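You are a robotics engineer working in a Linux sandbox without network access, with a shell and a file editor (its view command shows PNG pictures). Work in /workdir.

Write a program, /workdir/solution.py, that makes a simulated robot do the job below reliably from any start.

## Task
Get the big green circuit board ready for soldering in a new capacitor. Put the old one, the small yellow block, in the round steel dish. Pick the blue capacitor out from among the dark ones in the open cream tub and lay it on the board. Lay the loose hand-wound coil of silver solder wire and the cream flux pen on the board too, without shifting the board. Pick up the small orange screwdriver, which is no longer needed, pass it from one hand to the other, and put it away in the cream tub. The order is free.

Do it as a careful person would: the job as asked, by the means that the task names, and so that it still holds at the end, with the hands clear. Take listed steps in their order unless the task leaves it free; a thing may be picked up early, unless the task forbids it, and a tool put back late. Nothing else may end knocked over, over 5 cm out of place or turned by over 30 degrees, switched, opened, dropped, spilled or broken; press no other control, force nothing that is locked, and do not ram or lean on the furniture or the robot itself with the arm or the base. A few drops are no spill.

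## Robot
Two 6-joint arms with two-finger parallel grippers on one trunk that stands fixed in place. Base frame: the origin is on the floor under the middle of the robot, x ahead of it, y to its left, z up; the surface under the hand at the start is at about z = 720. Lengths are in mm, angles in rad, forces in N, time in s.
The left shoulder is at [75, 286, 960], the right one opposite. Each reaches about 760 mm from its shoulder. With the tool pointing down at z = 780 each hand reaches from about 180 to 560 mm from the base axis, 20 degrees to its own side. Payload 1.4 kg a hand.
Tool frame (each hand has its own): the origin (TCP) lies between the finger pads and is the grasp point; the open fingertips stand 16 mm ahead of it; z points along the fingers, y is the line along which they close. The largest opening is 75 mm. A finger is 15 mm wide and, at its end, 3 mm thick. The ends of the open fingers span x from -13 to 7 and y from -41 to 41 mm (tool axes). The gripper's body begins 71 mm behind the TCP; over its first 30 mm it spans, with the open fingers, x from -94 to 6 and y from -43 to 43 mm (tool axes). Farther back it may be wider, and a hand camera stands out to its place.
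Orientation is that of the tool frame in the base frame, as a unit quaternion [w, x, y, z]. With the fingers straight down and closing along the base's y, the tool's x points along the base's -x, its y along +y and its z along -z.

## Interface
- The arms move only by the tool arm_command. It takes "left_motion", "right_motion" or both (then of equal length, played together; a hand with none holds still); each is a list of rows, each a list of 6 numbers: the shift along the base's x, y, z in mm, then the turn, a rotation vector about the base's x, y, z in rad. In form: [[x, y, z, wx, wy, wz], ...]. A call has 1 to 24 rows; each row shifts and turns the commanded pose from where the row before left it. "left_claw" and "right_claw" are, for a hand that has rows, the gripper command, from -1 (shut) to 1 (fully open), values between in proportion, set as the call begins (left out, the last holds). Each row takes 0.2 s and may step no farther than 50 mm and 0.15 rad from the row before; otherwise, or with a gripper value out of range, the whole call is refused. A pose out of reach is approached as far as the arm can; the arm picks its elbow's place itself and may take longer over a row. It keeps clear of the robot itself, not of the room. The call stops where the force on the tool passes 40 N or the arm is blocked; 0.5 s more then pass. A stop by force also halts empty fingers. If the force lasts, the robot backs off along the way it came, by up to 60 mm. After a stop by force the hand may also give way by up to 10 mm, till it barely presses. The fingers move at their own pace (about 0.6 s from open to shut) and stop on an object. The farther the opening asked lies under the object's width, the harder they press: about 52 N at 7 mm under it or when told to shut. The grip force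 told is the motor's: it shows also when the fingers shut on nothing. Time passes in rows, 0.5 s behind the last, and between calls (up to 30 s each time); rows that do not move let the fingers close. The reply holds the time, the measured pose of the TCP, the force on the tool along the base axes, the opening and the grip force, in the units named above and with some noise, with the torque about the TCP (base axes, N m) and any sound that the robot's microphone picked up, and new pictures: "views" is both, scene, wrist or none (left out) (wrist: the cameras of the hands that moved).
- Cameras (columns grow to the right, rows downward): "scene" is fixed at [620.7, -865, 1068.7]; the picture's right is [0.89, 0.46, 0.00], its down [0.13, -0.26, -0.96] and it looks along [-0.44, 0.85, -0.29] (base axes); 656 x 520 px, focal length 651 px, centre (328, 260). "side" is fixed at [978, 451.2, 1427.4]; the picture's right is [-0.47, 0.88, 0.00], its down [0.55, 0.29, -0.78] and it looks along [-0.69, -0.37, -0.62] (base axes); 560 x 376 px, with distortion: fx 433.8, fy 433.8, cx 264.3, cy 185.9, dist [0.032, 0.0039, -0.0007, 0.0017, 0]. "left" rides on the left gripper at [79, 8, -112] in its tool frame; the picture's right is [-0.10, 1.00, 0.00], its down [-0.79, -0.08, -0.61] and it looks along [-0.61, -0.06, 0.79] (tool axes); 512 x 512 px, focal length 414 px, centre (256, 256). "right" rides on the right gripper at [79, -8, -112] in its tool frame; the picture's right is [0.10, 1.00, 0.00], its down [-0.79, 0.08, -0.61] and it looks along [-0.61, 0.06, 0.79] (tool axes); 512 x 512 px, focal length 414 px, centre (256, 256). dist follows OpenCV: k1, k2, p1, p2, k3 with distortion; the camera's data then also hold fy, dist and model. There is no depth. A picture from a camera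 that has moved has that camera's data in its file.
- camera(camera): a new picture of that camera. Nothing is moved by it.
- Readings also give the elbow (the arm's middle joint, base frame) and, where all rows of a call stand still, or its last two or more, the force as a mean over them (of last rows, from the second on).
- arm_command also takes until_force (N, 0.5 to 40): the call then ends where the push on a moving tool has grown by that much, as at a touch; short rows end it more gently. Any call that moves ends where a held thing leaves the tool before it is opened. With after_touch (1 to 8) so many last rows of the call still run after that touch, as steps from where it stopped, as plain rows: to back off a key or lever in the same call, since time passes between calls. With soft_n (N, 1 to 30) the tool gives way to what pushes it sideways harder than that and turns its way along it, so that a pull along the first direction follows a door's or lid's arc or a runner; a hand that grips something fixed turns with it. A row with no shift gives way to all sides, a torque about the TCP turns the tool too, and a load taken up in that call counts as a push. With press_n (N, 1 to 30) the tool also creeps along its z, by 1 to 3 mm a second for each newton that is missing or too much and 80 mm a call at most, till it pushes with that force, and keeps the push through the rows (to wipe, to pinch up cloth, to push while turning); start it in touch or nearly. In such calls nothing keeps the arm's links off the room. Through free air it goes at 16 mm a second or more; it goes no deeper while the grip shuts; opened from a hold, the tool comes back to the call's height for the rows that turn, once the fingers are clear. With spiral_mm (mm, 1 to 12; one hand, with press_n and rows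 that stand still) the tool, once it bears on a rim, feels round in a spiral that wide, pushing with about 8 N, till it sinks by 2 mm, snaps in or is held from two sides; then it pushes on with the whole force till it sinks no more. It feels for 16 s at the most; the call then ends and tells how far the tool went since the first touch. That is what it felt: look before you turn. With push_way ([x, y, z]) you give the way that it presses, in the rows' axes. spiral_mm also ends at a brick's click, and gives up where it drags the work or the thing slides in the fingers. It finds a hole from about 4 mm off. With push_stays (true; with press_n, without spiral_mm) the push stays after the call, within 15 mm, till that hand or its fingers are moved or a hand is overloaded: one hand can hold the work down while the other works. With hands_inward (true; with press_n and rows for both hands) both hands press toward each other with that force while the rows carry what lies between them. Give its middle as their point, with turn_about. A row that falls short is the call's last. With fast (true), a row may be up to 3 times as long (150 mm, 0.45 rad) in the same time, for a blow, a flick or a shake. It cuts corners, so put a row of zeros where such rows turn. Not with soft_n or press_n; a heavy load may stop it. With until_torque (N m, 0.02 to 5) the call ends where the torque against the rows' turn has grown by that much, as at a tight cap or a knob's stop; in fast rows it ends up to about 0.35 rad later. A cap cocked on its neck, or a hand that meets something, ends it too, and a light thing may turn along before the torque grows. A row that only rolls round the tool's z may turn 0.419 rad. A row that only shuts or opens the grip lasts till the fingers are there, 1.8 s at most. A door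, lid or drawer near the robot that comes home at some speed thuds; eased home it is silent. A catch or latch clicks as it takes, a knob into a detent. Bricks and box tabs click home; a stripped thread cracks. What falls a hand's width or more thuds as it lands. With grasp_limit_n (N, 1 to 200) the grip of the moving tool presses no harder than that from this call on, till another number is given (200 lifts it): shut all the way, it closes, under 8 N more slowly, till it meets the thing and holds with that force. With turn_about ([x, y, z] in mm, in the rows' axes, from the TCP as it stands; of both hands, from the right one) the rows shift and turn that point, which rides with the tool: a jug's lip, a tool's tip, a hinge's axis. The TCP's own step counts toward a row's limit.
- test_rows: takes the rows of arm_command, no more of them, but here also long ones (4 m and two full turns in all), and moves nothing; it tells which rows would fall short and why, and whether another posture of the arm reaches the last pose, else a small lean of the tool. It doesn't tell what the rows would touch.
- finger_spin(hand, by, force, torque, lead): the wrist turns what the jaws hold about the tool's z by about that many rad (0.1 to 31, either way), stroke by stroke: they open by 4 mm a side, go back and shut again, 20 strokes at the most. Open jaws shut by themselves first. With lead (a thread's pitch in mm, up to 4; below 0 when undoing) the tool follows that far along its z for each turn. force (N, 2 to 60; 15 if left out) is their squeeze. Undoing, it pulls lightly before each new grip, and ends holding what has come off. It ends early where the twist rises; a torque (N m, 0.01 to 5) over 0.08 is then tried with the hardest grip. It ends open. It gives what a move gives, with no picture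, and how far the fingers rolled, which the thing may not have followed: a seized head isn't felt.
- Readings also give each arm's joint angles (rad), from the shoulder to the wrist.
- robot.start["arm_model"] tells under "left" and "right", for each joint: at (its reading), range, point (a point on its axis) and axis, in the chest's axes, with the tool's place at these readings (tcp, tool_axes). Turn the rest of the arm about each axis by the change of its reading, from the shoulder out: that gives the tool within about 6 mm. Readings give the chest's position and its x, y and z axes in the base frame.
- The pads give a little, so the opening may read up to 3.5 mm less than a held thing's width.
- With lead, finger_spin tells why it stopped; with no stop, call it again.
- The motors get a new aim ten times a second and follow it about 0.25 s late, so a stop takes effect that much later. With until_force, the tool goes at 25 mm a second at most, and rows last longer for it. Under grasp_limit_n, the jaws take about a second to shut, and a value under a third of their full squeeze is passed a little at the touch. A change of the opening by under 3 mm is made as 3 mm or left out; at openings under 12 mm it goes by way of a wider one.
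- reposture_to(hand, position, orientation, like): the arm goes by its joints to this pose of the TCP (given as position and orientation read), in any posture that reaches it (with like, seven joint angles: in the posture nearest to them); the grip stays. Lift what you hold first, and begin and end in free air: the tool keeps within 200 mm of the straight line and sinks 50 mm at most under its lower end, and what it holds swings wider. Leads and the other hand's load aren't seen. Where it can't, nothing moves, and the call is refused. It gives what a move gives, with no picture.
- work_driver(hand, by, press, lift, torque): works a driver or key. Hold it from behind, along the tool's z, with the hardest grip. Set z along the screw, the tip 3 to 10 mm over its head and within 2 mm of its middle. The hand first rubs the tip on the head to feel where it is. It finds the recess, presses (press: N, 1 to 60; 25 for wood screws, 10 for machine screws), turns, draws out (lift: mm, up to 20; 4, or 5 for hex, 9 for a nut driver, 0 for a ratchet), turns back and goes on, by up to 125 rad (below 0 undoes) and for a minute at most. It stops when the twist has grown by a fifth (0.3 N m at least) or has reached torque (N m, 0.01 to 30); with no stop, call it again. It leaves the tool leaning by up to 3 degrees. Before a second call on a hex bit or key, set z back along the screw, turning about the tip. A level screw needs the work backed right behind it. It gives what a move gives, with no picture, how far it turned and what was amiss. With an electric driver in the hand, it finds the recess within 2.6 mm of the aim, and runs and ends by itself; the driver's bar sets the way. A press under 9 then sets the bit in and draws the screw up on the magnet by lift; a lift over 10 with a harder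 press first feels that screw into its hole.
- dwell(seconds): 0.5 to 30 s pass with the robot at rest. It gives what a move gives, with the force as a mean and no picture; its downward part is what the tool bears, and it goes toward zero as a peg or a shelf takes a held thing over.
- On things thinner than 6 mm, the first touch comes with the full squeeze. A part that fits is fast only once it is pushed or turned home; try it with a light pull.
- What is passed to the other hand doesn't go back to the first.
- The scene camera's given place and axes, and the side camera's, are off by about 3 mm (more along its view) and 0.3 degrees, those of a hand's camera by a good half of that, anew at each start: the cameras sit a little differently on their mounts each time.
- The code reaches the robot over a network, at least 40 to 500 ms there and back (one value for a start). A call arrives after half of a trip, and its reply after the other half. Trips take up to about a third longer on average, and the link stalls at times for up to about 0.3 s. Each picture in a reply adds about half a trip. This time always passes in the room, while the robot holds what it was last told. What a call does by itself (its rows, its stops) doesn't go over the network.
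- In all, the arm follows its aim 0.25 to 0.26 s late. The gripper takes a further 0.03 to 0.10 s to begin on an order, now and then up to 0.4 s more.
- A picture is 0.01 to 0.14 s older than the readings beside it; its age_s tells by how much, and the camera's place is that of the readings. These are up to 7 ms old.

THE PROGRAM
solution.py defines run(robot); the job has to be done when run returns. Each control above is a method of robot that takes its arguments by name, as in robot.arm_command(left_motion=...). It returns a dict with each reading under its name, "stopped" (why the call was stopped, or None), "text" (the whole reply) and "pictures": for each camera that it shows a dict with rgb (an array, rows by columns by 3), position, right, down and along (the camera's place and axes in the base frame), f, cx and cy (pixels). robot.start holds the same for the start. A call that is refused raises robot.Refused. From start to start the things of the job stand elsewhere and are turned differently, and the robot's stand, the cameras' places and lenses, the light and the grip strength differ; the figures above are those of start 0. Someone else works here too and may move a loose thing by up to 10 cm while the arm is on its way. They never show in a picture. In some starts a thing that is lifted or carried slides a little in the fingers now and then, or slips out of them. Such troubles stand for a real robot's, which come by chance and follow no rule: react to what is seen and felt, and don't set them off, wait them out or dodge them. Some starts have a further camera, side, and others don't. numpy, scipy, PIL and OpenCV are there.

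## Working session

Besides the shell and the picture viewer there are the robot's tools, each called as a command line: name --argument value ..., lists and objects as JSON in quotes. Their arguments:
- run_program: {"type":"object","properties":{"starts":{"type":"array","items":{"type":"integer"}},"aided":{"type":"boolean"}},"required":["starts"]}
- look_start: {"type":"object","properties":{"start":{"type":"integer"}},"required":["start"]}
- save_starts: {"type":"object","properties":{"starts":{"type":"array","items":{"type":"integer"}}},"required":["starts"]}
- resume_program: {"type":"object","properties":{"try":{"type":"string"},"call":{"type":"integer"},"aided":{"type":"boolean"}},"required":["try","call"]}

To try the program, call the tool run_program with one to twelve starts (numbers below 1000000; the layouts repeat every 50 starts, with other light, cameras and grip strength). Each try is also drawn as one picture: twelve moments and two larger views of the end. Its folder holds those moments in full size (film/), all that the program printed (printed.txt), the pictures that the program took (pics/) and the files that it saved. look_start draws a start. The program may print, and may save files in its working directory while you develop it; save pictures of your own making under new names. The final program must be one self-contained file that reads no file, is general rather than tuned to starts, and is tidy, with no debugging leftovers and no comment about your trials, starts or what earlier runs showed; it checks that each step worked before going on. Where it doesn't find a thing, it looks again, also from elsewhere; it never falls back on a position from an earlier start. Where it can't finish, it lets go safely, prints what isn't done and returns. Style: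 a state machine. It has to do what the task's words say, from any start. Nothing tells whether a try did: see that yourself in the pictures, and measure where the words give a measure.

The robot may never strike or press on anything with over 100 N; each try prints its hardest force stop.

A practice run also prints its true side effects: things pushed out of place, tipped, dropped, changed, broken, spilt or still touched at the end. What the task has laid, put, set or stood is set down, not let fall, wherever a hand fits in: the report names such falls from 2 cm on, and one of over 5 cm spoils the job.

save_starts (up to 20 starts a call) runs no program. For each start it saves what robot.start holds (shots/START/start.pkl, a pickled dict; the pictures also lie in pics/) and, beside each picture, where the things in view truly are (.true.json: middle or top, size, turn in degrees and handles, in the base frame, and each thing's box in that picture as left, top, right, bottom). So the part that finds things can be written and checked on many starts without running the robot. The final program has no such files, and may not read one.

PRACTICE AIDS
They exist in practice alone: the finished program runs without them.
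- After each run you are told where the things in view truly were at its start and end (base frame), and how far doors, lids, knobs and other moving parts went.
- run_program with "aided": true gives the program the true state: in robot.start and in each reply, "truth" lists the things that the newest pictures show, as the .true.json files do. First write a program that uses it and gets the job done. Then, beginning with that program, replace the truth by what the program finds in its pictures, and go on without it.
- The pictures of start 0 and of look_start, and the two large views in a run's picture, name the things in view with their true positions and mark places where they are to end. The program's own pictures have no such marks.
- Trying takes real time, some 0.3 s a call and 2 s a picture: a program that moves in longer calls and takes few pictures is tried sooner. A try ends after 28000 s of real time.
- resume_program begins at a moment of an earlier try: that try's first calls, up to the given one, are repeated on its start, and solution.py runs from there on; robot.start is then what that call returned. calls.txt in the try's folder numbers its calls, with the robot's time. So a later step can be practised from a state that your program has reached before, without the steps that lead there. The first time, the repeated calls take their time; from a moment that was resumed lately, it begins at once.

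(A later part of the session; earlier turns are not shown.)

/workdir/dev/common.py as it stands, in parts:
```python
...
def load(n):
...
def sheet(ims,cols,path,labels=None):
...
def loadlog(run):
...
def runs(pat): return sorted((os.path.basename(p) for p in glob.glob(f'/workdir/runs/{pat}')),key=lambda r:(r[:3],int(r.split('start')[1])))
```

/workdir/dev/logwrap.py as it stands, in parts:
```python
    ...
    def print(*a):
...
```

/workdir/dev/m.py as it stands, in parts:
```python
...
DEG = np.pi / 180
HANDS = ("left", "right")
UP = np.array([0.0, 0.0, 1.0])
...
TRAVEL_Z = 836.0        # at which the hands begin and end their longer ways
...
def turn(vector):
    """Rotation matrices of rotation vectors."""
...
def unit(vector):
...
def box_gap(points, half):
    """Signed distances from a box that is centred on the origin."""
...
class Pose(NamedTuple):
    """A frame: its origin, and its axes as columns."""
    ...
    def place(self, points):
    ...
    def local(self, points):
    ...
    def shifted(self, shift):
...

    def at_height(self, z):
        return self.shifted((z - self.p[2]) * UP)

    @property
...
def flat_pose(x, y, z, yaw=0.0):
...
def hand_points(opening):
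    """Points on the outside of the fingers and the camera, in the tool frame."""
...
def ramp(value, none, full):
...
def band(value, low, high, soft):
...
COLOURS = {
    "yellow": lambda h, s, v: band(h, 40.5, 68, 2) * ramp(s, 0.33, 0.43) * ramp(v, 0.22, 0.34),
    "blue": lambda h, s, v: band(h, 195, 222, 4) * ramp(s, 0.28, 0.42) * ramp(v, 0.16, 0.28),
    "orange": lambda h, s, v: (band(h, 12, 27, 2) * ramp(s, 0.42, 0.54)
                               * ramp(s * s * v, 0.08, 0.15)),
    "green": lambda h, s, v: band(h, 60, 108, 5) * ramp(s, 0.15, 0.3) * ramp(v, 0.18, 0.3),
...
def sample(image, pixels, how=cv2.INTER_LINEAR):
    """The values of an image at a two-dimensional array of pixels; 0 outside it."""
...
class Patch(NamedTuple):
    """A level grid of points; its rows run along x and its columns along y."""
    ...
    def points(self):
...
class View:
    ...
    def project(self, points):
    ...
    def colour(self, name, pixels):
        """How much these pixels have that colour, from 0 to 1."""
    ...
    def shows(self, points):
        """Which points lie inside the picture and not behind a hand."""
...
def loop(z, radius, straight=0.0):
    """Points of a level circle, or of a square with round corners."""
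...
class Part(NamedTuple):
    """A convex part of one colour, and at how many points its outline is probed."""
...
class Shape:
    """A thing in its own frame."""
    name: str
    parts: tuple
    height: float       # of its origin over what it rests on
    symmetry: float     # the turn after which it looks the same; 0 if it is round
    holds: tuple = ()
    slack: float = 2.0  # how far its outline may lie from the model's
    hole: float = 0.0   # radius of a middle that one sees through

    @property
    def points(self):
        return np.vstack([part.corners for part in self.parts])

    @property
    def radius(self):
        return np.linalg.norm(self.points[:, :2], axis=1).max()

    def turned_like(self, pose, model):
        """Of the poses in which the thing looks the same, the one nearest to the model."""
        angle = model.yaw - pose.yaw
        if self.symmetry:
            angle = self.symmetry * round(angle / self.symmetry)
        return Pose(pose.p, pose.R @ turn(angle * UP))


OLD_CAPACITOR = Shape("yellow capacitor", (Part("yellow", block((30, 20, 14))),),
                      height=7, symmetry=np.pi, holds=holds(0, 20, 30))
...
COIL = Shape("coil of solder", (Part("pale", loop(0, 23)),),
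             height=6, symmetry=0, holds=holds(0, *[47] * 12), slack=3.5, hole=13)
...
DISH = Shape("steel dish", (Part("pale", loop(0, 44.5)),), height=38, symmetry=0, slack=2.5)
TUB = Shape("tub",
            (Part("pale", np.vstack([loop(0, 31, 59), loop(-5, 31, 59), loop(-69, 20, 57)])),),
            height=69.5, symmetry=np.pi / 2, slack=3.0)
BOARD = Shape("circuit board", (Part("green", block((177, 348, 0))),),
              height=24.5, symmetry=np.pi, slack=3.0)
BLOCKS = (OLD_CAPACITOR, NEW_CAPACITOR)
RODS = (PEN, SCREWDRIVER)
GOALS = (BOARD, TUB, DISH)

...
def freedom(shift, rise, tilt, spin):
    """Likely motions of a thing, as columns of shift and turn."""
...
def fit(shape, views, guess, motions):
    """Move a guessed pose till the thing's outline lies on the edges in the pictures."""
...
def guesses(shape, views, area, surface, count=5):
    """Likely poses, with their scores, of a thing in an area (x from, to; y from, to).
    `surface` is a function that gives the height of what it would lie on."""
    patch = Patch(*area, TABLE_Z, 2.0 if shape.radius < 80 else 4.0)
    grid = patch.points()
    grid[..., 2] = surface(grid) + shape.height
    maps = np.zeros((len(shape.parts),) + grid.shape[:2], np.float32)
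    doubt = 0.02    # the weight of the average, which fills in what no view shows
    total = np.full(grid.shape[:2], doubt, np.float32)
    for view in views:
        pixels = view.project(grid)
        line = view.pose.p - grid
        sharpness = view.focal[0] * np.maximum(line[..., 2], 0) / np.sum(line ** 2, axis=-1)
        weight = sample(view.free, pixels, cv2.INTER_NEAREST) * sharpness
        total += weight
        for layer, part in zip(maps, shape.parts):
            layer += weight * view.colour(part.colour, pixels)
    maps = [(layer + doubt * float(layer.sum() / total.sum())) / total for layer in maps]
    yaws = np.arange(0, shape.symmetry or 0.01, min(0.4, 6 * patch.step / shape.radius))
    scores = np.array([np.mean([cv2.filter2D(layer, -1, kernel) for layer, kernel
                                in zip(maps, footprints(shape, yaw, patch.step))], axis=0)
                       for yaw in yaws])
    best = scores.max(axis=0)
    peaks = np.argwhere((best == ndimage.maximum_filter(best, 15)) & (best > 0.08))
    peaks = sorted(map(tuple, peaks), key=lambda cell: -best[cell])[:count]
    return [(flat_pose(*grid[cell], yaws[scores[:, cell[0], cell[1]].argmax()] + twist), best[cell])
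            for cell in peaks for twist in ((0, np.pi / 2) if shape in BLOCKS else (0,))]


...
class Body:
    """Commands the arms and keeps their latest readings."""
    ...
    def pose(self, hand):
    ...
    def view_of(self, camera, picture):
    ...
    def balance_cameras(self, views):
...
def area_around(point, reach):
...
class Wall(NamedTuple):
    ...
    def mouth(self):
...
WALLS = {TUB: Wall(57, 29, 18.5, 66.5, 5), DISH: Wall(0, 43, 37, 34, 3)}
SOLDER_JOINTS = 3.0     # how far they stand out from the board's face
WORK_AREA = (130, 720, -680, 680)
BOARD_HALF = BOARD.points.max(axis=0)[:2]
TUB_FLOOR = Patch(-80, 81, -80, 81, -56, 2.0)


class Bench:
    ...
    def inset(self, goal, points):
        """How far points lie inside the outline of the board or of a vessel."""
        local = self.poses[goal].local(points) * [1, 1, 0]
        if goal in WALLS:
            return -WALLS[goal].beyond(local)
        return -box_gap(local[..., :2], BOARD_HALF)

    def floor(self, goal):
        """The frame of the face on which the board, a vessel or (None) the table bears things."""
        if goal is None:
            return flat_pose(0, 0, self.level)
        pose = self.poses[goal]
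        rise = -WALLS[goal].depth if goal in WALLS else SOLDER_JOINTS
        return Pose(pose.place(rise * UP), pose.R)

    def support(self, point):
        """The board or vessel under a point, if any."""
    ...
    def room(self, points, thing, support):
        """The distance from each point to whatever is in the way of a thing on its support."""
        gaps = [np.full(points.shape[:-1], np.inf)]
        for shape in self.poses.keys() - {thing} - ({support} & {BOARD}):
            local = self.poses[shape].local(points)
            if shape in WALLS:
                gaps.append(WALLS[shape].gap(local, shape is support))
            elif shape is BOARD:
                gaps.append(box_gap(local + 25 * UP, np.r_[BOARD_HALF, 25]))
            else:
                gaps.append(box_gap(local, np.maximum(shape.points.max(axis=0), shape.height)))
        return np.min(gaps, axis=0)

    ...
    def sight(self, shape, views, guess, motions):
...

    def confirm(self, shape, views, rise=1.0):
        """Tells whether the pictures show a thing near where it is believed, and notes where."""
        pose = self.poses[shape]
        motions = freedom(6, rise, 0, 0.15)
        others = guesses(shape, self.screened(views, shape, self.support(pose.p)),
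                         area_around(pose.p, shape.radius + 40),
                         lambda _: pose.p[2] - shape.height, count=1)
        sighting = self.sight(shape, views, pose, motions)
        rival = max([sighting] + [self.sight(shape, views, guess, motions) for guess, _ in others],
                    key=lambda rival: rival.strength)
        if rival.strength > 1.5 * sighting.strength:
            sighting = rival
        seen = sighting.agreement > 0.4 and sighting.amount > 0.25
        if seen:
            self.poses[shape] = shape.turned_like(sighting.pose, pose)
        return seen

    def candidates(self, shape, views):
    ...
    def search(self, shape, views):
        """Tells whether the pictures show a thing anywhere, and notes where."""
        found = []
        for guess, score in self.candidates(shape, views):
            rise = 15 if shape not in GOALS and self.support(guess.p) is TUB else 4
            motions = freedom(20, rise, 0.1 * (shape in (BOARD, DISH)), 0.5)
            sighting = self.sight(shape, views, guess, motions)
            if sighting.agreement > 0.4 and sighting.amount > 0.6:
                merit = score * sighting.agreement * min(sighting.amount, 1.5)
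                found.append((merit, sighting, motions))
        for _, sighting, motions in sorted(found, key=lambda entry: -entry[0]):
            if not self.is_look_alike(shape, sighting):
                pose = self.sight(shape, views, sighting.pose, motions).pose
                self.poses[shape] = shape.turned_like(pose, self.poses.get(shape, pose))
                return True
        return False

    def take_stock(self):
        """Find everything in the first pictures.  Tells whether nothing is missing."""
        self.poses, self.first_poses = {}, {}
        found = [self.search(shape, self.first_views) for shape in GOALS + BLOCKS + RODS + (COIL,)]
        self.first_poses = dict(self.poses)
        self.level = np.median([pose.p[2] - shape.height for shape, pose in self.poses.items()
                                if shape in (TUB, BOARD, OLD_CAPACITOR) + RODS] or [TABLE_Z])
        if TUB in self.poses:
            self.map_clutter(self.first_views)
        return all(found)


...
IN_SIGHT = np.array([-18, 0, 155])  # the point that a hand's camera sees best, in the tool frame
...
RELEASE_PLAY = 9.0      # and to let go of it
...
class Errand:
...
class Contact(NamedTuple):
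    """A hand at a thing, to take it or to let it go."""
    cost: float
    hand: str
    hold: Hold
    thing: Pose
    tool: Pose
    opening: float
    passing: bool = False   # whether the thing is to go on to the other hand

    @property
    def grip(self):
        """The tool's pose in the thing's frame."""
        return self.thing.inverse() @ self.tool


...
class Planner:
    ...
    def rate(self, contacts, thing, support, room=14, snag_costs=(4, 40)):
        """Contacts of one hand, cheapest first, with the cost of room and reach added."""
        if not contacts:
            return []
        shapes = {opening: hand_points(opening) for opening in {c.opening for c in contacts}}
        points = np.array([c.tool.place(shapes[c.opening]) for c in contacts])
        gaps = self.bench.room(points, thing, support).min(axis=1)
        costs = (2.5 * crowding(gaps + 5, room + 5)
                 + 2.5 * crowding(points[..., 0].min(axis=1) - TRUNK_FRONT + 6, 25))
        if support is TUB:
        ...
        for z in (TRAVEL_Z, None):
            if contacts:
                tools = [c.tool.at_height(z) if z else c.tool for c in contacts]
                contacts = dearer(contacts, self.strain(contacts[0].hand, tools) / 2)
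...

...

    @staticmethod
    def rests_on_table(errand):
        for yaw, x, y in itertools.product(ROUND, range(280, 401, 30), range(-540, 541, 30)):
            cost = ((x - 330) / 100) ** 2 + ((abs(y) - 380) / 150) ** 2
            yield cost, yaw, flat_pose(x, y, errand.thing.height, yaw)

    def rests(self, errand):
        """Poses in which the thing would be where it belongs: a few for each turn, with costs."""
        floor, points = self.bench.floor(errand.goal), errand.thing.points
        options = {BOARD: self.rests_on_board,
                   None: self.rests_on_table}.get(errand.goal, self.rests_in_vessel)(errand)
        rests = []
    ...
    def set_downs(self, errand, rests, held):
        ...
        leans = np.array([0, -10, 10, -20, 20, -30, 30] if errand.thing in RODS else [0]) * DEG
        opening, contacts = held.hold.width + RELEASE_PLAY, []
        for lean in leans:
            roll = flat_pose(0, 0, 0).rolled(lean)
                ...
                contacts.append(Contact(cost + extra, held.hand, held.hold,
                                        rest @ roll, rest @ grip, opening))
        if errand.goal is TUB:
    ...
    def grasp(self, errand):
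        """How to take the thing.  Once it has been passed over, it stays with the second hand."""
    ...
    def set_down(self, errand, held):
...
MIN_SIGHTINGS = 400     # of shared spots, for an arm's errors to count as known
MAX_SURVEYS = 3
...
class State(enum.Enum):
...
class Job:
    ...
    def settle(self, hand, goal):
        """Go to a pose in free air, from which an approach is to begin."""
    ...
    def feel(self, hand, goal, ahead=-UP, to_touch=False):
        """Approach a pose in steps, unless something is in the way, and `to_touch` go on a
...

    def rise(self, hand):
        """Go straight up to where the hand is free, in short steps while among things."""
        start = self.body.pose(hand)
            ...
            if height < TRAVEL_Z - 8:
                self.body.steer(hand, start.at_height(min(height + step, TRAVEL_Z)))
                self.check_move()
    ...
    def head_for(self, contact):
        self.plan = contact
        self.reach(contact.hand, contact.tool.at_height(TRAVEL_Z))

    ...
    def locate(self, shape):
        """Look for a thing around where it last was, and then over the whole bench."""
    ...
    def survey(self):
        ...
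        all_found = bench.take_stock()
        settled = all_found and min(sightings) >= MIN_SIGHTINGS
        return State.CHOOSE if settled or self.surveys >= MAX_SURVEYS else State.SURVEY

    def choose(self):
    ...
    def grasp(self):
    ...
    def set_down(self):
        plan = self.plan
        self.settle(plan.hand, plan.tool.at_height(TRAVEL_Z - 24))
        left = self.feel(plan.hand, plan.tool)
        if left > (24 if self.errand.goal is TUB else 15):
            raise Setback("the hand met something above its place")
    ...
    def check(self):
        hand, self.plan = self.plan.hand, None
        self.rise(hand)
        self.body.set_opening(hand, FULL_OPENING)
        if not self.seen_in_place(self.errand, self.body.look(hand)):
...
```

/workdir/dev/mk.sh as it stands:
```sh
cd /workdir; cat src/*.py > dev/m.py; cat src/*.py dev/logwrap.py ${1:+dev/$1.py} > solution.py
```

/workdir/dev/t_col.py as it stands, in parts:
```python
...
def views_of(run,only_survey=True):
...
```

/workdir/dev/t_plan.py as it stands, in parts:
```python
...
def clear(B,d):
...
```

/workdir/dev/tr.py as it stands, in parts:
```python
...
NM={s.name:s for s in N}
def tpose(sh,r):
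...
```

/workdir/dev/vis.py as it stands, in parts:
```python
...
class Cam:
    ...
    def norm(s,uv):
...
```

```bash
cd /workdir/dev; cat > t_tip.py <<'E'
from t_col import *
import sys,time
TIP=Pose(np.array([11.8,0,2.8]),turn([0,82*DEG,0]))
def mk(low,slack=3):
    base=TIP.place(loop(-39,39)); return Shape('t',(Part('pale',np.vstack([TIP.place(loop(0,44.5)),base[base[:,2]>low]])),),height=45,symmetry=2*np.pi,slack=slack)
centre=np.array([602,-174,765.]); T=flat_pose(*centre,-108*DEG)@flat_pose(8,0,0)
for run in ['039_start40','039_start90','040_start140']:
    L=loadlog(run); st=next(k for n,k,r in L if n=='state' and k['name']=='choose')
    b=m.Body(type('R',(),{'start':L[0][2]})); V=[]
    for h in HANDS: b.arms[h].errors=st['errors'][h]
    b.camera_errors=st['cams']
    for n,k,r in L:
        if 'left_position' in r: b.reply=r
        for c,p in r.get('pictures',{}).items(): V.append(b.view_of(c,p))
    b.balance_cameras(V[:44]); n0=len(L[0][2]['pictures'])
    print(run)
    for low in (0,):
        sh=mk(low)
        for vs in (V[:n0+14],V[:n0+42],V[n0+42:n0+45]):
            G=guesses(sh,vs,WORK_AREA,lambda _:st['level'],count=8); t0=time.time()
            for i,(g,sc) in enumerate(G):
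                S=[fit(sh,vs,Pose(g.p,g.R@turn(a*DEG*UP)),freedom(20,4,0,.5)) for a in range(0,360,45)]
                d=g.p-T.p
                if np.linalg.norm(d)<60 or max(s.agreement for s in S)>.35: print('  ',len(vs),i,d,round((g.yaw-T.yaw)/DEG),'%.2f'%sc,[round(100*s.agreement) for s in S])
            print('   t',round(time.time()-t0,1))
E
python3 t_tip.py
```

```text
039_start40
   18 0 [-11.5   9.6   0.1] 224 0.44 [37, 34, 35, 69, 36, 36, 29, 30]
   18 1 [-13.5 -12.4   0.1] 23 0.43 [44, 36, 18, 26, 22, 33, 41, 61]
   18 3 [-173.5  343.6    0.1] -35 0.37 [37, 22, 24, 27, 34, 17, 31, 29]
   18 5 [-131.5  281.6    0.1] -35 0.33 [13, 15, 13, 40, 40, 18, 9, 14]
   t 3.3
   46 0 [-21.5   7.6   0.1] 253 0.45 [32, 38, 71, 54, 28, 18, 11, 30]
   46 1 [-235.5  509.6    0.1] 122 0.43 [39, 21, 19, 24, 30, 18, 21, 25]
   46 2 [-173.5  343.6    0.1] -35 0.36 [40, 19, 24, 26, 35, 19, 30, 38]
   46 3 [-247.5  193.6    0.1] 137 0.35 [32, 29, 33, 37, 23, 26, 30, 25]
   46 4 [-131.5  311.6    0.1] 122 0.35 [36, 11, 13, 9, 8, 7, 9, 9]
   t 5.8
   3 0 [-143.5  195.6    0.1] -64 0.61 [35, 35, 0, 30, 19, 52, 62, 58]
   3 1 [-1.5 -4.4  0.1] -6 0.51 [89, 35, 39, 47, 38, 42, 35, 49]
   3 2 [ 64.5 507.6   0.1] -64 0.41 [17, 18, 13, 30, 47, 60, 45, 7]
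   3 3 [ 70.5 447.6   0.1] 122 0.35 [49, 41, 5, 22, 20, 9, 26, 42]
   3 7 [118.5 483.6   0.1] 96 0.20 [20, 36, 34, 31, 15, 51, 41, 26]
   t 0.6
039_start90
   18 0 [-7.5 -2.4  0. ] 9 0.50 [67, 37, 24, 34, 29, 39, 45, 38]
   18 1 [-465.5  789.6    0. ] 209 0.42 [27, 43, 24, 27, 29, 24, 42, 25]
   18 5 [-223.5  187.6    0. ] 224 0.36 [18, 12, 17, 25, 43, 20, 16, 22]
   t 1.3
   46 0 [-19.5   9.6   0. ] 253 0.45 [30, 35, 22, 64, 25, 16, 17, 28]
   46 3 [-465.5  789.6    0. ] 209 0.42 [27, 43, 24, 27, 29, 24, 42, 25]
   46 5 [-243.5  195.6    0. ] 137 0.38 [34, 33, 33, 36, 15, 23, 36, 25]
   t 2.4
   3 0 [-141.5  195.6    0. ] -64 0.65 [26, 30, 0, 22, 18, 44, 77, 48]
   3 1 [2.5 5.6 0. ] 180 0.50 [39, 50, 38, 45, 90, 37, 31, 50]
   3 3 [ 66.5 531.6   0. ] 282 0.38 [9, 7, 42, 44, 52, 49, 46, 13]
   3 4 [ 58.5 449.6   0. ] -49 0.34 [7, 18, 7, 33, 48, 10, 23, 6]
   3 7 [ 74.5 483.6   0. ] -49 0.24 [22, 9, 27, 32, 54, 54, 25, 23]
   t 0.5
040_start140
   18 2 [-17.5 -16.4  -3. ] 23 0.41 [24, 24, 15, 30, 29, 39, 37, 58]
   18 5 [-167.5  339.6   -3. ] -49 0.36 [35, 15, 23, 21, 38, 20, 24, 19]
   t 2.0
   46 0 [-235.5  509.6   -3. ] 122 0.44 [36, 19, 16, 24, 29, 18, 21, 24]
   46 1 [-25.5   3.6  -3. ] 253 0.43 [30, 34, 27, 48, 23, 16, 12, 20]
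   46 6 [-173.5  341.6   -3. ] -35 0.36 [41, 16, 25, 25, 34, 18, 29, 26]
   t 3.9
   3 0 [-143.5  193.6   -3. ] -64 0.60 [45, 20, 0, 24, 22, 52, 62, 58]
   3 1 [-1.5  1.6 -3. ] 180 0.51 [43, 51, 36, 42, 87, 37, 35, 49]
   3 2 [ 72.5 479.6  -3. ] -49 0.40 [25, 13, 44, 43, 52, 53, 24, 27]
   3 3 [ 92.5 467.6  -3. ] -20 0.36 [25, 29, 34, 37, 35, 29, 33, 34]
   3 4 [ 70.5 447.6  -3. ] 122 0.35 [40, 44, 38, 22, 23, 25, 44, 38]
   3 5 [104.5 351.6  -3. ] 23 0.32 [12, 13, 43, 6, 10, 14, 21, 9]
   t 0.4
```

```bash
cd /workdir/dev; cat > t_coil0.py <<'E'
# cache of the views that show the coil (survey, aim, check, review, others) with its true place
from t_col import *
for run in runs('0*'):
    if int(run[:3])<15 or not os.path.exists(f'/workdir/runs/{run}/log.pkl'): continue
    L=pickle.load(open(f'/workdir/runs/{run}/log.pkl','rb')); cur=None; T=None; out=''; bad=False
    for n,k,r in L:
        t=tpose(COIL,r)[0]
        if t is not None: T=t
        if n=='state':
            if cur and (cur['name']=='check' and cur['thing']==COIL.name or cur['name']=='review') and COIL.name in k['poses'] and T is not None:
                d0=np.linalg.norm((cur['poses'][COIL.name][0]-T.p)[:2]); d=np.linalg.norm((k['poses'][COIL.name][0]-T.p)[:2])
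                out+=' %s %.0f>%.0f %s'%(cur['name'],d0,d,fits); bad|=d>12 or len(fits)>2
            cur=k; fits=[]
        if n=='fit' and k['thing']==COIL.name: fits.append(round(100*k['agreement']))
    if bad: print(run,out)
E
python3 t_coil0.py; ls ../runs/0{15,16,17,18,19,2?,3?}*/log.pkl | wc -l
```

```text
015_start14  check 10>18 [56, 70] review 18>27 [71, 71]
015_start20  check 14>14 [81, 85] review 15>15 [90, 90]
016_start12  check 8>20 [83, 77] review 18>13 [71, 73]
016_start20  check 11>15 [91, 92] review 15>14 [86, 92]
016_start27  check 7>20 [77, 69] review 22>26 [17, 64]
017_start15  check 7>15 [80, 48] review 15>8 [88, 85]
017_start17  check 4>17 [72, 70] review 17>12 [48, 71]
017_start25  check 13>13 [61, 36] review 13>9 [62, 68]
017_start32  check 4>14 [77, 77] review 14>11 [63, 63]
017_start51  check 4>12 [79, 61] review 12>19 [63, 57]
017_start52  check 7>16 [82, 48] review 16>8 [83, 90]
019_start59  check 4>13 [94, 91] review 13>11 [92, 90]
019_start62  check 5>11 [71, 53] review 11>17 [73, 31]
019_start63  check 6>13 [82, 87] review 13>9 [87, 90]
019_start68  check 12>13 [69, 34] review 12>11 [69, 64]
020_start57  check 2>15 [79, 49] review 15>12 [20, 27, 77, 35]
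020_start74  check 8>17 [84, 53] review 17>14 [64, 77]
020_start75  check 7>10 [61, 79] review 11>14 [77, 73]
020_start79  check 7>14 [81, 60] review 14>19 [35, 73]
020_start82  check 3>18 [80, 86] review 18>7 [52, 59]
020_start84  check 12>15 [94, 94] review 15>16 [90, 90]
021_start101  check 4>7 [77, 50] review 7>14 [71, 27]
021_start102  check 2>12 [86, 47] review 12>6 [86, 85]
021_start104  check 8>14 [89, 39] review 14>9 [94, 96]
021_start105  check 9>24 [72, 39] review 24>10 [19, 15, 27, 46, 69, 69]
021_start107  check 7>9 [78, 83] review 9>17 [71, 71]
021_start108  check 7>6 [68, 73] review 6>14 [71, 60]
022_start110  check 5>17 [84, 48] review 17>10 [87, 89]
022_start111  check 4>14 [79, 69] review 14>17 [63, 61]
022_start112  check 5>14 [78, 51] review 14>19 [67, 29]
022_start113  check 5>12 [88, 85] review 12>11 [81, 90]
022_start115  check 5>13 [68, 45] review 13>14 [90, 90]
022_start116  check 4>55 [34, 47] review 55>7 [38, 92]
022_start117  check 5>15 [78, 78] review 15>23 [77, 75]
025_start120  check 14>17 [84, 83] review 17>15 [94, 92]
025_start122  check 6>17 [71, 69] review 17>9 [35, 64]
025_start124  check 3>20 [84, 49] review 20>17 [35, 75]
025_start125  check 7>10 [78, 78] review 9>18 [77, 79]
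025_start127  check 4>14 [71, 66] review 14>11 [62, 55]
027_start129  check 5>25 [78, 82] review 25>19 [27, 75]
035_start129  check 3>17 [80, 80] review 17>9 [65, 73]
035_start227  check 13>20 [68, 72] review 20>24 [68, 57]
035_start229  check 2>18 [78, 60] review 18>16 [33, 71]
035_start255  check 11>15 [56, 66] review 15>13 [65, 65]
035_start264  check 7>8 [81, 58] review 8>19 [69, 47]
035_start268  check 13>20 [68, 38] review 20>11 [63, 59]
94
```

```bash
cd /workdir/dev; mkdir -p cache/coil; cat > t_coil1.py <<'E'
from t_col import *
D=[]
for run in runs('0*'):
    if int(run[:3])<15 or not os.path.exists(f'/workdir/runs/{run}/log.pkl'): continue
    r=views_of(run,False)
    if not r: continue
    b,V,P=r; b.balance_cameras([v for v in V if v.state is None or v.state['name']=='survey']); T=None; rel=None
    for v in V:
        t=tpose(COIL,v.reply)[0]
        if t is not None: T=t
        st=v.state
        if not st or T is None or not v.arm: continue
        kind=st['name']
        if kind in('aim','check') and st['thing']==COIL.name or kind=='review':
            poses={n:p for n,p in st['poses'].items()}
            if kind=='check': rel=poses[COIL.name]
            if kind=='review':
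                if np.linalg.norm((v.tool.place(IN_SIGHT)-T.p)[:2])>40 or rel is None: continue
                poses[COIL.name]=rel
            v.state=v.reply=None; D.append(dict(run=run,kind=kind,view=v,T=tuple(T),poses=poses,level=st['level']))
pickle.dump(D,open('cache/coil/near.pkl','wb'))
import collections; print(collections.Counter(d['kind'] for d in D))
E
time python3 t_coil1.py
cat > t_coil2.py <<'E'
from t_col import *
import sys
D=pickle.load(open('cache/coil/near.pkl','rb'))
def maps(v):
    sm=cv2.GaussianBlur(v.rgb.astype(np.float32)/255,(0,0),.7); h,s,val=cv2.split(cv2.cvtColor(sm*v.gains,cv2.COLOR_RGB2HSV))
    pale=COLOURS['pale'](h,s,val); white=val*(1-s)
    hi,lo=ndimage.grey_closing(white,7),ndimage.grey_opening(white,7)
    rough=ramp((hi-lo)/(hi+.02),.12,.3)
    return pale,rough*pale
ims=[];lab=[]
R=[d for d in D if d['kind']==sys.argv[1]]
for d in R[int(sys.argv[2])::11][:8]:
    v=d['view']; p=d['T'][0]; u=v.project(p); r=int(60*414/v.pose.local(p)[2])
    for im in (v.rgb,)+tuple((255*x).astype(np.uint8) for x in maps(v)):
        ims.append(cv2.resize(cv2.getRectSubPix(im,(2*r,2*r),tuple(u)),(250,250),interpolation=cv2.INTER_AREA)); lab.append(d['run'] if im is v.rgb else '')
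sheet(ims,6,'a.png',lab)
E
python3 t_coil2.py review 3
```

```text
Counter({'aim': 108, 'review': 94, 'check': 92})
real	1m35.303s
user	1m32.337s
sys	0m2.259s
```

View /workdir/dev/a.png

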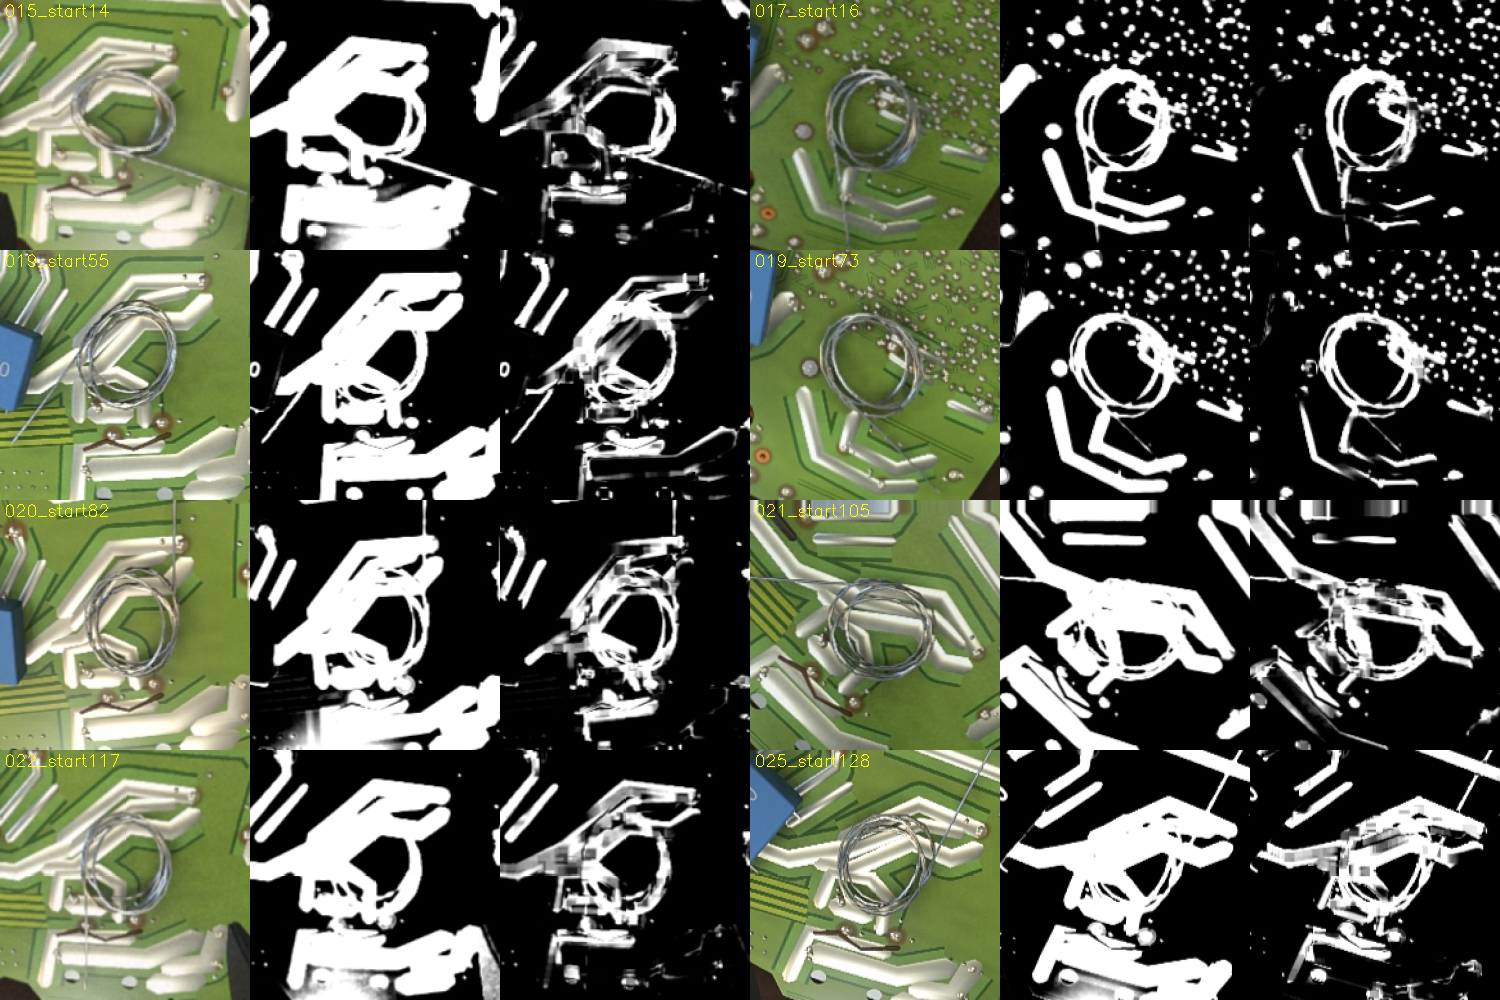

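```bash
cd /workdir/dev; cat > t_coil3.py <<'E'
from t_col import *
ims=[];lab=[]
for run in ['039_start48','035_start129','035_start227','019_start73']:
    b,V,P=views_of(run); b.balance_cameras(V); B=P[BOARD]
    if B.R[1,1]<0: B=Pose(B.p,B.R@turn(np.pi*UP))
    g=B.place(Patch(-90,91,-175,176,0,1.).points()); W=np.array([v.shows(g)*(300/np.linalg.norm(v.pose.p-B.p))**2 for v in V])+1e-9
    rgb=sum(w[...,None]*sample(v.rgb,v.project(g)) for w,v in zip(W,V))/W.sum(0)[...,None]
    W=np.array([v.shows(g) for v in V])+1e-9
    pale=sum(w*v.colour('pale',v.project(g)) for w,v in zip(W,V))/W.sum(0)
    k=(np.hypot(*(np.indices((61,61))-30))<30)*1.; sm=cv2.filter2D(pale,-1,k/k.sum())
    ims+=[rgb,255*pale,np.clip(400*sm,0,255)]; lab+=[run,'','']
    print(run); print(np.round(100*sm[45:136:15,175+30:175+136:15]).astype(int))
sheet(ims,3,'a.png',lab)
E
python3 t_coil3.py
```

```text
039_start48
[[18 12 14 26 35 35 28 31]
 [24 18 27 39 41 34 22 23]
 [30 33 44 48 49 39 20 16]
 [31 37 48 55 52 31 10  7]
 [23 30 43 52 45 23 17 16]
 [13 24 42 56 53 46 41 37]
 [ 6 19 39 52 55 53 56 49]]
035_start129
[[22 16 18 30 38 38 33 33]
 [28 23 32 41 42 34 24 24]
 [34 38 48 50 51 39 20 16]
 [34 40 50 55 52 30 10  7]
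 [24 31 43 53 45 24 17 16]
 [13 23 41 57 54 47 42 37]
 [ 1 14 35 51 56 54 57 50]]
035_start227
[[20 14 15 28 36 37 30 32]
 [25 19 28 40 41 36 24 25]
 [29 33 45 49 50 41 22 18]
 [31 37 49 56 53 32 10  7]
 [23 32 44 55 47 24 17 16]
 [12 24 44 59 55 48 42 38]
 [ 2 17 40 56 59 57 59 51]]
019_start73
[[ 3  6 13 17 18 24 22 21]
 [ 6  9 13 19 22 27 26 23]
 [10 11 13 17 19 20 21 20]
 [14 13 12  9 13 14 13 10]
 [19 17 13  8 12 11 11 10]
 [17 20 11 13 18 22 23 18]
 [14 13  9 14 19 24 24 19]]
```

View /workdir/dev/a.png

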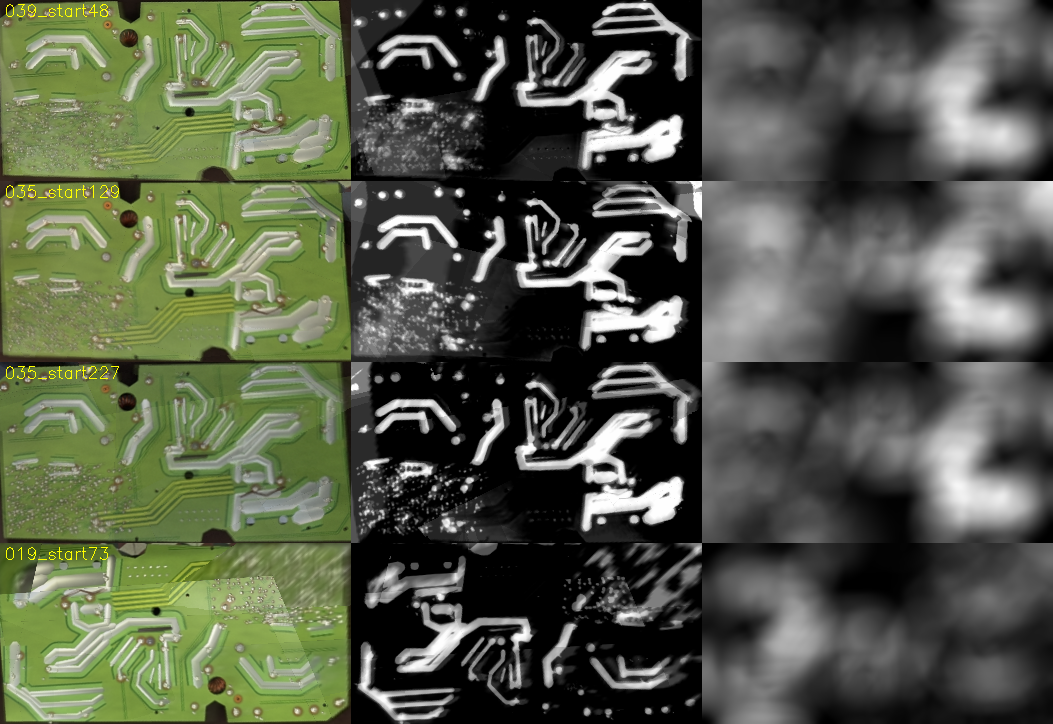

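```bash
cd /workdir/dev; cat > t_coil4.py <<'E'
from t_col import *
import sys
D=pickle.load(open('cache/coil/near.pkl','rb'))
def base(v):
    sm=cv2.GaussianBlur(v.rgb.astype(np.float32)/255,(0,0),.7); h,s,val=cv2.split(cv2.cvtColor(sm*v.gains,cv2.COLOR_RGB2HSV))
    return COLOURS['pale'](h,s,val),h,s,val
def rings(v,g,mode,step):
    pale,h,s,val=base(v); px=v.project(g)
    im=sample({'w':val*(1-s),'v':val,'l':np.log(val*(1-s)+.05)}[mode[0]],px); pl=sample(pale,px); ok=cv2.erode(sample(v.free,px,cv2.INTER_NEAREST),np.ones((5,5)))
    sg=mode[1]/step
    xx,xy,yy=(ndimage.gaussian_filter(im,sg,order=o) for o in((2,0),(1,1),(0,2)))
    z=(xx-yy+2j*xy)*np.sign(xx+yy); a=np.abs(z); z=z/(a+np.percentile(a[ok>0],mode[2]))*ok*(pl if mode[3] else 1)
    n=int(28/step); i,j=np.indices((2*n+1,)*2)-n; r=np.hypot(i,j)*step; k=np.exp(2j*np.arctan2(j,i))*((r>16)&(r<25)); k/=np.abs(k).sum()
    return cv2.filter2D(z.real,-1,k.real)+cv2.filter2D(z.imag,-1,k.imag)
for kind in ('review','check'):
  for mode in [('w',.6,70,1),('v',.6,70,1),('l',.6,70,1),('v',.6,70,0),('v',.6,90,1),('v',.4,80,1),('w',1,70,1)]:
    R=[]
    for d in D:
        if d['kind']!=kind: continue
        v=d['view']; p=d['poses'][COIL.name][0]; step=.5; P=Patch(*area_around(p,80),p[2]-3,step); g=P.points()
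        S=rings(v,g,mode,step); dist=np.linalg.norm((g-d['T'][0])[...,:2],axis=-1)
        near=np.where(dist<22,S,-1); c=np.unravel_index(near.argmax(),S.shape)
        R.append((near.max(),S[np.linalg.norm(g-g[c],axis=-1)>15].max(),dist[c]))
    R=np.array(R); print(kind,mode,'true',np.percentile(R[:,0],(0,5,50))*100,'false',np.percentile(R[:,1],(50,95,100))*100,'wins',(R[:,0]>R[:,1]).sum(),len(R),'dist',np.percentile(R[:,2],(50,95)))
E
time python3 t_coil4.py
```

```text
review ('w', 0.6, 70, 1) true [19.4 22.7 26.4] false [12.2 16.  17.4] wins 94 94 dist [ 5.8 12.3]
review ('v', 0.6, 70, 1) true [19.9 21.3 25. ] false [11.5 14.6 15.9] wins 94 94 dist [ 5.8 12.4]
review ('l', 0.6, 70, 1) true [17.8 21.7 24.8] false [10.1 13.  14.1] wins 94 94 dist [ 5.8 12.2]
review ('v', 0.6, 70, 0) true [23.7 26.8 30. ] false [16.  21.1 26.2] wins 93 94 dist [ 5.9 12.3]
review ('v', 0.6, 90, 1) true [14.7 15.7 18.6] false [ 8.2 10.4 11.7] wins 94 94 dist [ 6.  12.4]
review ('v', 0.4, 80, 1) true [19.  19.3 23.4] false [ 9.2 11.9 13.1] wins 94 94 dist [ 6.  12.3]
review ('w', 1, 70, 1) true [17.  18.4 23.1] false [12.8 16.9 18.8] wins 94 94 dist [ 5.7 12.4]
check ('w', 0.6, 70, 1) true [12.8 19.4 25.9] false [10.4 18.  19.8] wins 92 92 dist [ 5.  10.7]
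check ('v', 0.6, 70, 1) true [10.5 17.6 24.5] false [ 9.6 16.7 18. ] wins 92 92 dist [ 5.1 10.4]
check ('l', 0.6, 70, 1) true [12.5 18.  24.8] false [ 8.6 14.2 16.2] wins 92 92 dist [ 5. 11.]
check ('v', 0.6, 70, 0) true [15.2 24.9 33. ] false [14.6 18.9 20.3] wins 91 92 dist [ 5.1 10.9]
check ('v', 0.6, 90, 1) true [ 7.5 12.9 18.5] false [ 6.3 11.8 13. ] wins 92 92 dist [ 5.  10.9]
check ('v', 0.4, 80, 1) true [ 9.9 17.  23.8] false [ 7.7 13.5 15.4] wins 92 92 dist [ 4.9 10.4]
check ('w', 1, 70, 1) true [10.6 16.6 22.4] false [10.4 18.  19.2] wins 92 92 dist [ 5.  11.2]
real	1m0.751s
user	0m58.666s
sys	0m5.261s
```

```bash
cd /workdir; cp -r src dev/old/src_1130; python3 - <<'E'
import re,glob
F={f:open(f).read() for f in sorted(glob.glob('/workdir/src/*.py'))}
def sub(a,b):
    hit=[f for f in F if a in F[f]]
    assert len(hit)==1 and F[hit[0]].count(a)==1,(a,hit)
    F[hit[0]]=F[hit[0]].replace(a,b)

# --- coil on the board
sub('''            for cell in peaks for twist in ((0, np.pi / 2) if shape in BLOCKS else (0,))]
''','''            for cell in peaks for twist in np.arange(shape.twists) * shape.symmetry / shape.twists]


def windings(view, points, step):
    """For a grid of points: how far fine pale lines run round each, as those of the coil do."""
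    pixels = view.project(points)
    sharp = (cv2.erode(sample(view.free, pixels, cv2.INTER_NEAREST), np.ones((7, 7), np.uint8))
             * (view.pose.local(points)[..., 2] < 290))
    if not sharp.any():
        return np.zeros(sharp.shape)
    shade = np.log(sample(view.rgb[..., 2], pixels) + 13.0)
    xx, xy, yy = (ndimage.gaussian_filter(shade, 0.7 / step, order=(2 - k, k)) for k in range(3))
    lines = (xx - yy + 2j * xy) * np.sign(xx + yy)     # by strength and twice their direction
    lines *= (sharp * view.colour("pale", pixels)
              / (np.abs(lines) + np.percentile(np.abs(lines[sharp > 0]), 70) + 1e-6))
    x, y = np.mgrid[-25:25 + step:step, -25:25 + step:step]
    ring = np.exp(2j * np.arctan2(y, x)) * band(np.hypot(x, y), 16, 24.5, 0.5)
    ring /= np.abs(ring).sum()
    return cv2.filter2D(lines.real, -1, ring.real) + cv2.filter2D(lines.imag, -1, ring.imag)
''')
sub('''    def confirm(self, shape, views, rise=1.0):
        """Tells whether the pictures show a thing near where it is believed, and notes where."""
        pose = self.poses[shape]
''','''    def find_coil_on_board(self, views):
        """There the coil is known by its windings, since the board's tracks have its colour."""
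        points = self.poses[BOARD].place(BOARD_FACE.points())
        scores = np.max([windings(view, points, BOARD_FACE.step) for view in views], axis=0)
        seen = scores.max() > MIN_WINDINGS
        if seen:
            self.poses[COIL] = flat_pose(*points.reshape(-1, 3)[scores.argmax()])
        return seen

    def confirm(self, shape, views, rise=1.0):
        """Tells whether the pictures show a thing near where it is believed, and notes where."""
        pose = self.poses[shape]
        if shape is COIL and self.support(pose.p) is BOARD:
            return self.find_coil_on_board(views)
''')
sub('''        found = []
        for guess, score in self.candidates(shape, views):
''','''        if shape is COIL and BOARD in self.first_poses and self.find_coil_on_board(views):
            return True
        found = []
        for guess, score in self.candidates(shape, views):
''')
sub('''TUB_FLOOR = Patch(-80, 81, -80, 81, -56, 2.0)
''','''BOARD_FACE = Patch(-90, 90, -175, 175, SOLDER_JOINTS + COIL.height, 0.5)
TUB_FLOOR = Patch(-80, 81, -80, 81, -56, 2.0)
MIN_WINDINGS = 0.16     # more than the board's own pattern has
''')

# --- the dish on its side
sub('''    def at_height(self, z):
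        return self.shifted((z - self.p[2]) * UP)
''','''    def at_height(self, z, along=UP):
        return self.shifted((z - self.p[2]) * along / along[2])
''')
sub('''    hole: float = 0.0   # radius of a middle that one sees through
''','''    hole: float = 0.0   # radius of a middle that one sees through
    twists: int = 1     # how many turns to try, as its footprint does not tell them apart
''')
sub('''TUB = Shape("tub",
''','''TIPPED = Pose(np.array([12.0, 0, 3]), turn([0, 82 * DEG, 0]))   # onto its wall, the mouth along x
TIPPED_DISH = Shape("steel dish",
                    (Part("pale", TIPPED.place(np.vstack([loop(0, 44.5), loop(-39, 39)[6:18]]))),),
                    height=45, symmetry=2 * np.pi, slack=3.0, twists=12)
TUB = Shape("tub",
''')
sub("GOALS = (BOARD, TUB, DISH)","GOALS = (BOARD, TUB, DISH, TIPPED_DISH)")
sub('''WORK_AREA = (130, 720, -680, 680)
''','''FLOORS = {BOARD: SOLDER_JOINTS, TUB: -WALLS[TUB].depth, DISH: -WALLS[DISH].depth, TIPPED_DISH: -38}
WORK_AREA = (130, 720, -680, 680)
''')
sub("        return -box_gap(local[..., :2], BOARD_HALF)\n","        return -box_gap(local[..., :2], goal.points.max(axis=0)[:2])\n")
sub('''        rise = -WALLS[goal].depth if goal in WALLS else SOLDER_JOINTS
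        return Pose(pose.place(rise * UP), pose.R)
''','''        return Pose(pose.place(FLOORS[goal] * UP), pose.R)
''')
sub('''                gaps.append(box_gap(local + 25 * UP, np.r_[BOARD_HALF, 25]))
''','''                gaps.append(box_gap(local + 25 * UP, np.r_[BOARD_HALF, 25]))
            elif shape is support is TIPPED_DISH:   # whose upper wall hangs over the hand
                gaps.append(box_gap(local - 64 * UP, shape.points.max(axis=0)))
''')
sub('''        found = [self.search(shape, self.first_views) for shape in GOALS + BLOCKS + RODS + (COIL,)]
''','''        found = [self.search(shape, self.first_views)
                 for shape in (BOARD, TUB, DISH, *BLOCKS, *RODS, COIL)]
''')
sub('''    passing: bool = False   # whether the thing is to go on to the other hand
''','''    passing: bool = False   # whether the thing is to go on to the other hand
    ahead: np.ndarray = -UP     # the direction in which the hand comes in
''')
sub("tools = [c.tool.at_height(z) if z else c.tool for c in contacts]","tools = [c.tool.at_height(z, c.ahead) if z else c.tool for c in contacts]")
sub('''    @staticmethod
    def rests_on_table(errand):
''','''    @staticmethod
    def rests_in_tipped_dish(errand):
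        """Lengthwise on the lower wall; a slight tilt lets the hand lean out of the mouth."""
        slant = Pose(np.array([3.0, 0, errand.thing.height + 4]), turn([0, 15 * DEG, 0]))
        for yaw, skew in itertools.product((0, np.pi), np.array([-16, -8, 0, 8, 16]) * DEG):
            yield (skew / 0.2) ** 2, yaw, slant @ flat_pose(0, 0, 0, yaw + skew)

    @staticmethod
    def rests_on_table(errand):
''')
sub('''        options = {BOARD: self.rests_on_board,
''','''        options = {BOARD: self.rests_on_board, TIPPED_DISH: self.rests_in_tipped_dish,
''')
sub('''        opening, contacts = held.hold.width + RELEASE_PLAY, []
''','''        opening, ahead, contacts = held.hold.width + RELEASE_PLAY, -UP, []
        if errand.goal is TIPPED_DISH:
            ahead = unit(ahead - self.bench.poses[TIPPED_DISH].R[:, 0])
''')
sub("rest @ roll, rest @ grip, opening))","rest @ roll, rest @ grip, opening, ahead=ahead))")
sub('''    def rise(self, hand):
        """Go straight up to where the hand is free, in short steps while among things."""''','''    def rise(self, hand, along=UP):
        """Go up in a line to where the hand is free, in short steps while among things."""''')
sub("start.at_height(min(height + step, TRAVEL_Z)))","start.at_height(min(height + step, TRAVEL_Z), along))")
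sub("contact.tool.at_height(TRAVEL_Z))","contact.tool.at_height(TRAVEL_Z, contact.ahead))")
sub('''        self.settle(plan.hand, plan.tool.at_height(TRAVEL_Z - 24))
        left = self.feel(plan.hand, plan.tool)
''','''        self.settle(plan.hand, plan.tool.at_height(TRAVEL_Z - 24, plan.ahead))
        left = self.feel(plan.hand, plan.tool, plan.ahead)
''')
sub('''        hand, self.plan = self.plan.hand, None
        self.rise(hand)
''','''        hand, ahead, self.plan = self.plan.hand, self.plan.ahead, None
        self.rise(hand, ahead)
''')
sub('''        settled = all_found and min(sightings) >= MIN_SIGHTINGS
        return State.CHOOSE if settled or self.surveys >= MAX_SURVEYS else State.SURVEY
''','''        if self.surveys < MAX_SURVEYS and not (all_found and min(sightings) >= MIN_SIGHTINGS):
            return State.SURVEY
        if DISH not in bench.poses and bench.search(TIPPED_DISH, bench.first_views):
            self.locate(TIPPED_DISH)
            self.errands[0] = Errand(OLD_CAPACITOR, TIPPED_DISH)
        return State.CHOOSE
''')
for f,s in F.items(): open(f,'w').write(s)
E
sh dev/mk.sh; awk 'length>100' dev/m.py
cd dev; cat > t_coil5.py <<'E'
from t_col import *
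D=pickle.load(open('cache/coil/near.pkl','rb'))
for kind in ('review','check'):
    R=[]
    for d in D:
        if d['kind']!=kind: continue
        v=d['view']; g=Pose(*d['poses'][BOARD.name]).place(BOARD_FACE.points())
        S=windings(v,g,.5); dist=np.linalg.norm((g-d['T'][0])[...,:2],axis=-1); v.colours.clear()
        near=np.where(dist<22,S,-1); c=np.unravel_index(near.argmax(),S.shape)
        R.append((near.max(),S[np.linalg.norm(g-g[c],axis=-1)>15].max(),dist[c],S[np.linalg.norm(g-g[c],axis=-1)>48].max()))
    R=np.array(R); print(kind,'true',np.percentile(R[:,0],(0,5,50))*100,'second',np.percentile(R[:,1],(50,95,100))*100,'far',np.percentile(R[:,3],(50,95,100))*100,'wins',(R[:,0]>R[:,1]).sum(),len(R),'dist',np.percentile(R[:,2],(50,95)))
E
time python3 t_coil5.py
cat > t_tip.py <<'E'
from t_col import *
import sys,time
centre=np.array([602,-174,765.]); T=flat_pose(*centre,-108*DEG)@flat_pose(8,0,0); sh=TIPPED_DISH
for run in ['039_start40','039_start90','040_start140']:
    L=loadlog(run); st=next(k for n,k,r in L if n=='state' and k['name']=='choose')
    b=m.Body(type('R',(),{'start':L[0][2]})); V=[]
    for h in HANDS: b.arms[h].errors=st['errors'][h]
    b.camera_errors=st['cams']
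    for n,k,r in L:
        if 'left_position' in r: b.reply=r
        for c,p in r.get('pictures',{}).items(): V.append(b.view_of(c,p))
    b.balance_cameras(V[:44]); n0=len(L[0][2]['pictures']); out=run
    B=m.Bench(); B.level=st['level']; B.poses={NM[n]:Pose(*p) for n,p in st['poses'].items()}
    for vs in (V[:n0+14],V[:n0+42],V[n0+42:n0+45]):
        t0=time.time()
        if B.search(sh,vs):
            p=B.poses[sh]; s=B.sight(sh,vs,p,freedom(20,4,0,.5)); out+=' | %s %4.0f a%.2f n%.1f %.0fs'%(p.p-T.p,(p.yaw-T.yaw)/DEG,s.agreement,s.amount,time.time()-t0)
        else: out+=' | none'
    print(out)
    pl=Planner(b.arms,B); e=Errand(OLD_CAPACITOR,sh); g=pl.grasp(e); d=pl.set_down(e,g)
    print('  ',g.cost,g.hand,g.hold,g.tool.R[:,2]*100,d.cost,d.tool.p,B.poses[sh].R.T@d.tool.R[:,2]*100,B.poses[sh].R.T@d.tool.R[:,1]*100,B.room(d.tool.place(hand_points(29)),OLD_CAPACITOR,sh).min())
E
python3 t_tip.py
```

```text
review true [20.1 22.9 25.9] second [10.7 13.2 14.8] far [ 9.5 11.1 11.4] wins 94 94 dist [ 5.6 12.3]
check true [12.5 19.  24.7] second [10.4 14.6 15.3] far [10.2 14.  15. ] wins 92 92 dist [ 4.9 11.3]
039_start40 | [-4.1  0.3 -0.1]    1 a0.69 n2.5 4s | [-3.7 -1.   0. ]    2 a0.71 n6.1 6s | [-2.  -0.4 -2.4]   -1 a0.89 n2.6 1s
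   13.871496536107529 right Hold(along=0, heading=3.141592653589793, width=20) [-16.2   6.3 -98.5] 8.75487686896114 [ 595.1 -189.1  750.9] [-42.3   0.  -90.6] [  0. 100.  -0.] -2.8657051425658935
039_start90 | [-2.6  0.9  0.4]    2 a0.67 n2.3 2s | [-1.6  0.1 -0.5]    2 a0.71 n6.0 4s | [-0.7  0.3 -1.4]   -1 a0.90 n2.6 1s
   13.870721267355812 right Hold(along=0, heading=3.141592653589793, width=20) [-16.2   6.3 -98.5] 8.753470355324351 [ 596.4 -188.4  751.8] [-42.3   0.  -90.6] [  0. 100.  -0.] -2.865705142566007
040_start140 | [-5.  -2.5 -3.4]    1 a0.63 n2.0 3s | [-4.7 -3.7 -3.8]    1 a0.70 n5.7 5s | [-4.5 -3.7 -3.4]   -1 a0.88 n2.6 1s
   13.88837519262367 right Hold(along=0, heading=3.141592653589793, width=20) [-16.2   6.4 -98.5] 8.755730208284922 [ 592.6 -192.4  749.8] [-42.3   0.  -90.6] [  0. 100.  -0.] -2.8657051425658935
real	0m25.012s
user	0m24.062s
sys	0m1.614s
```

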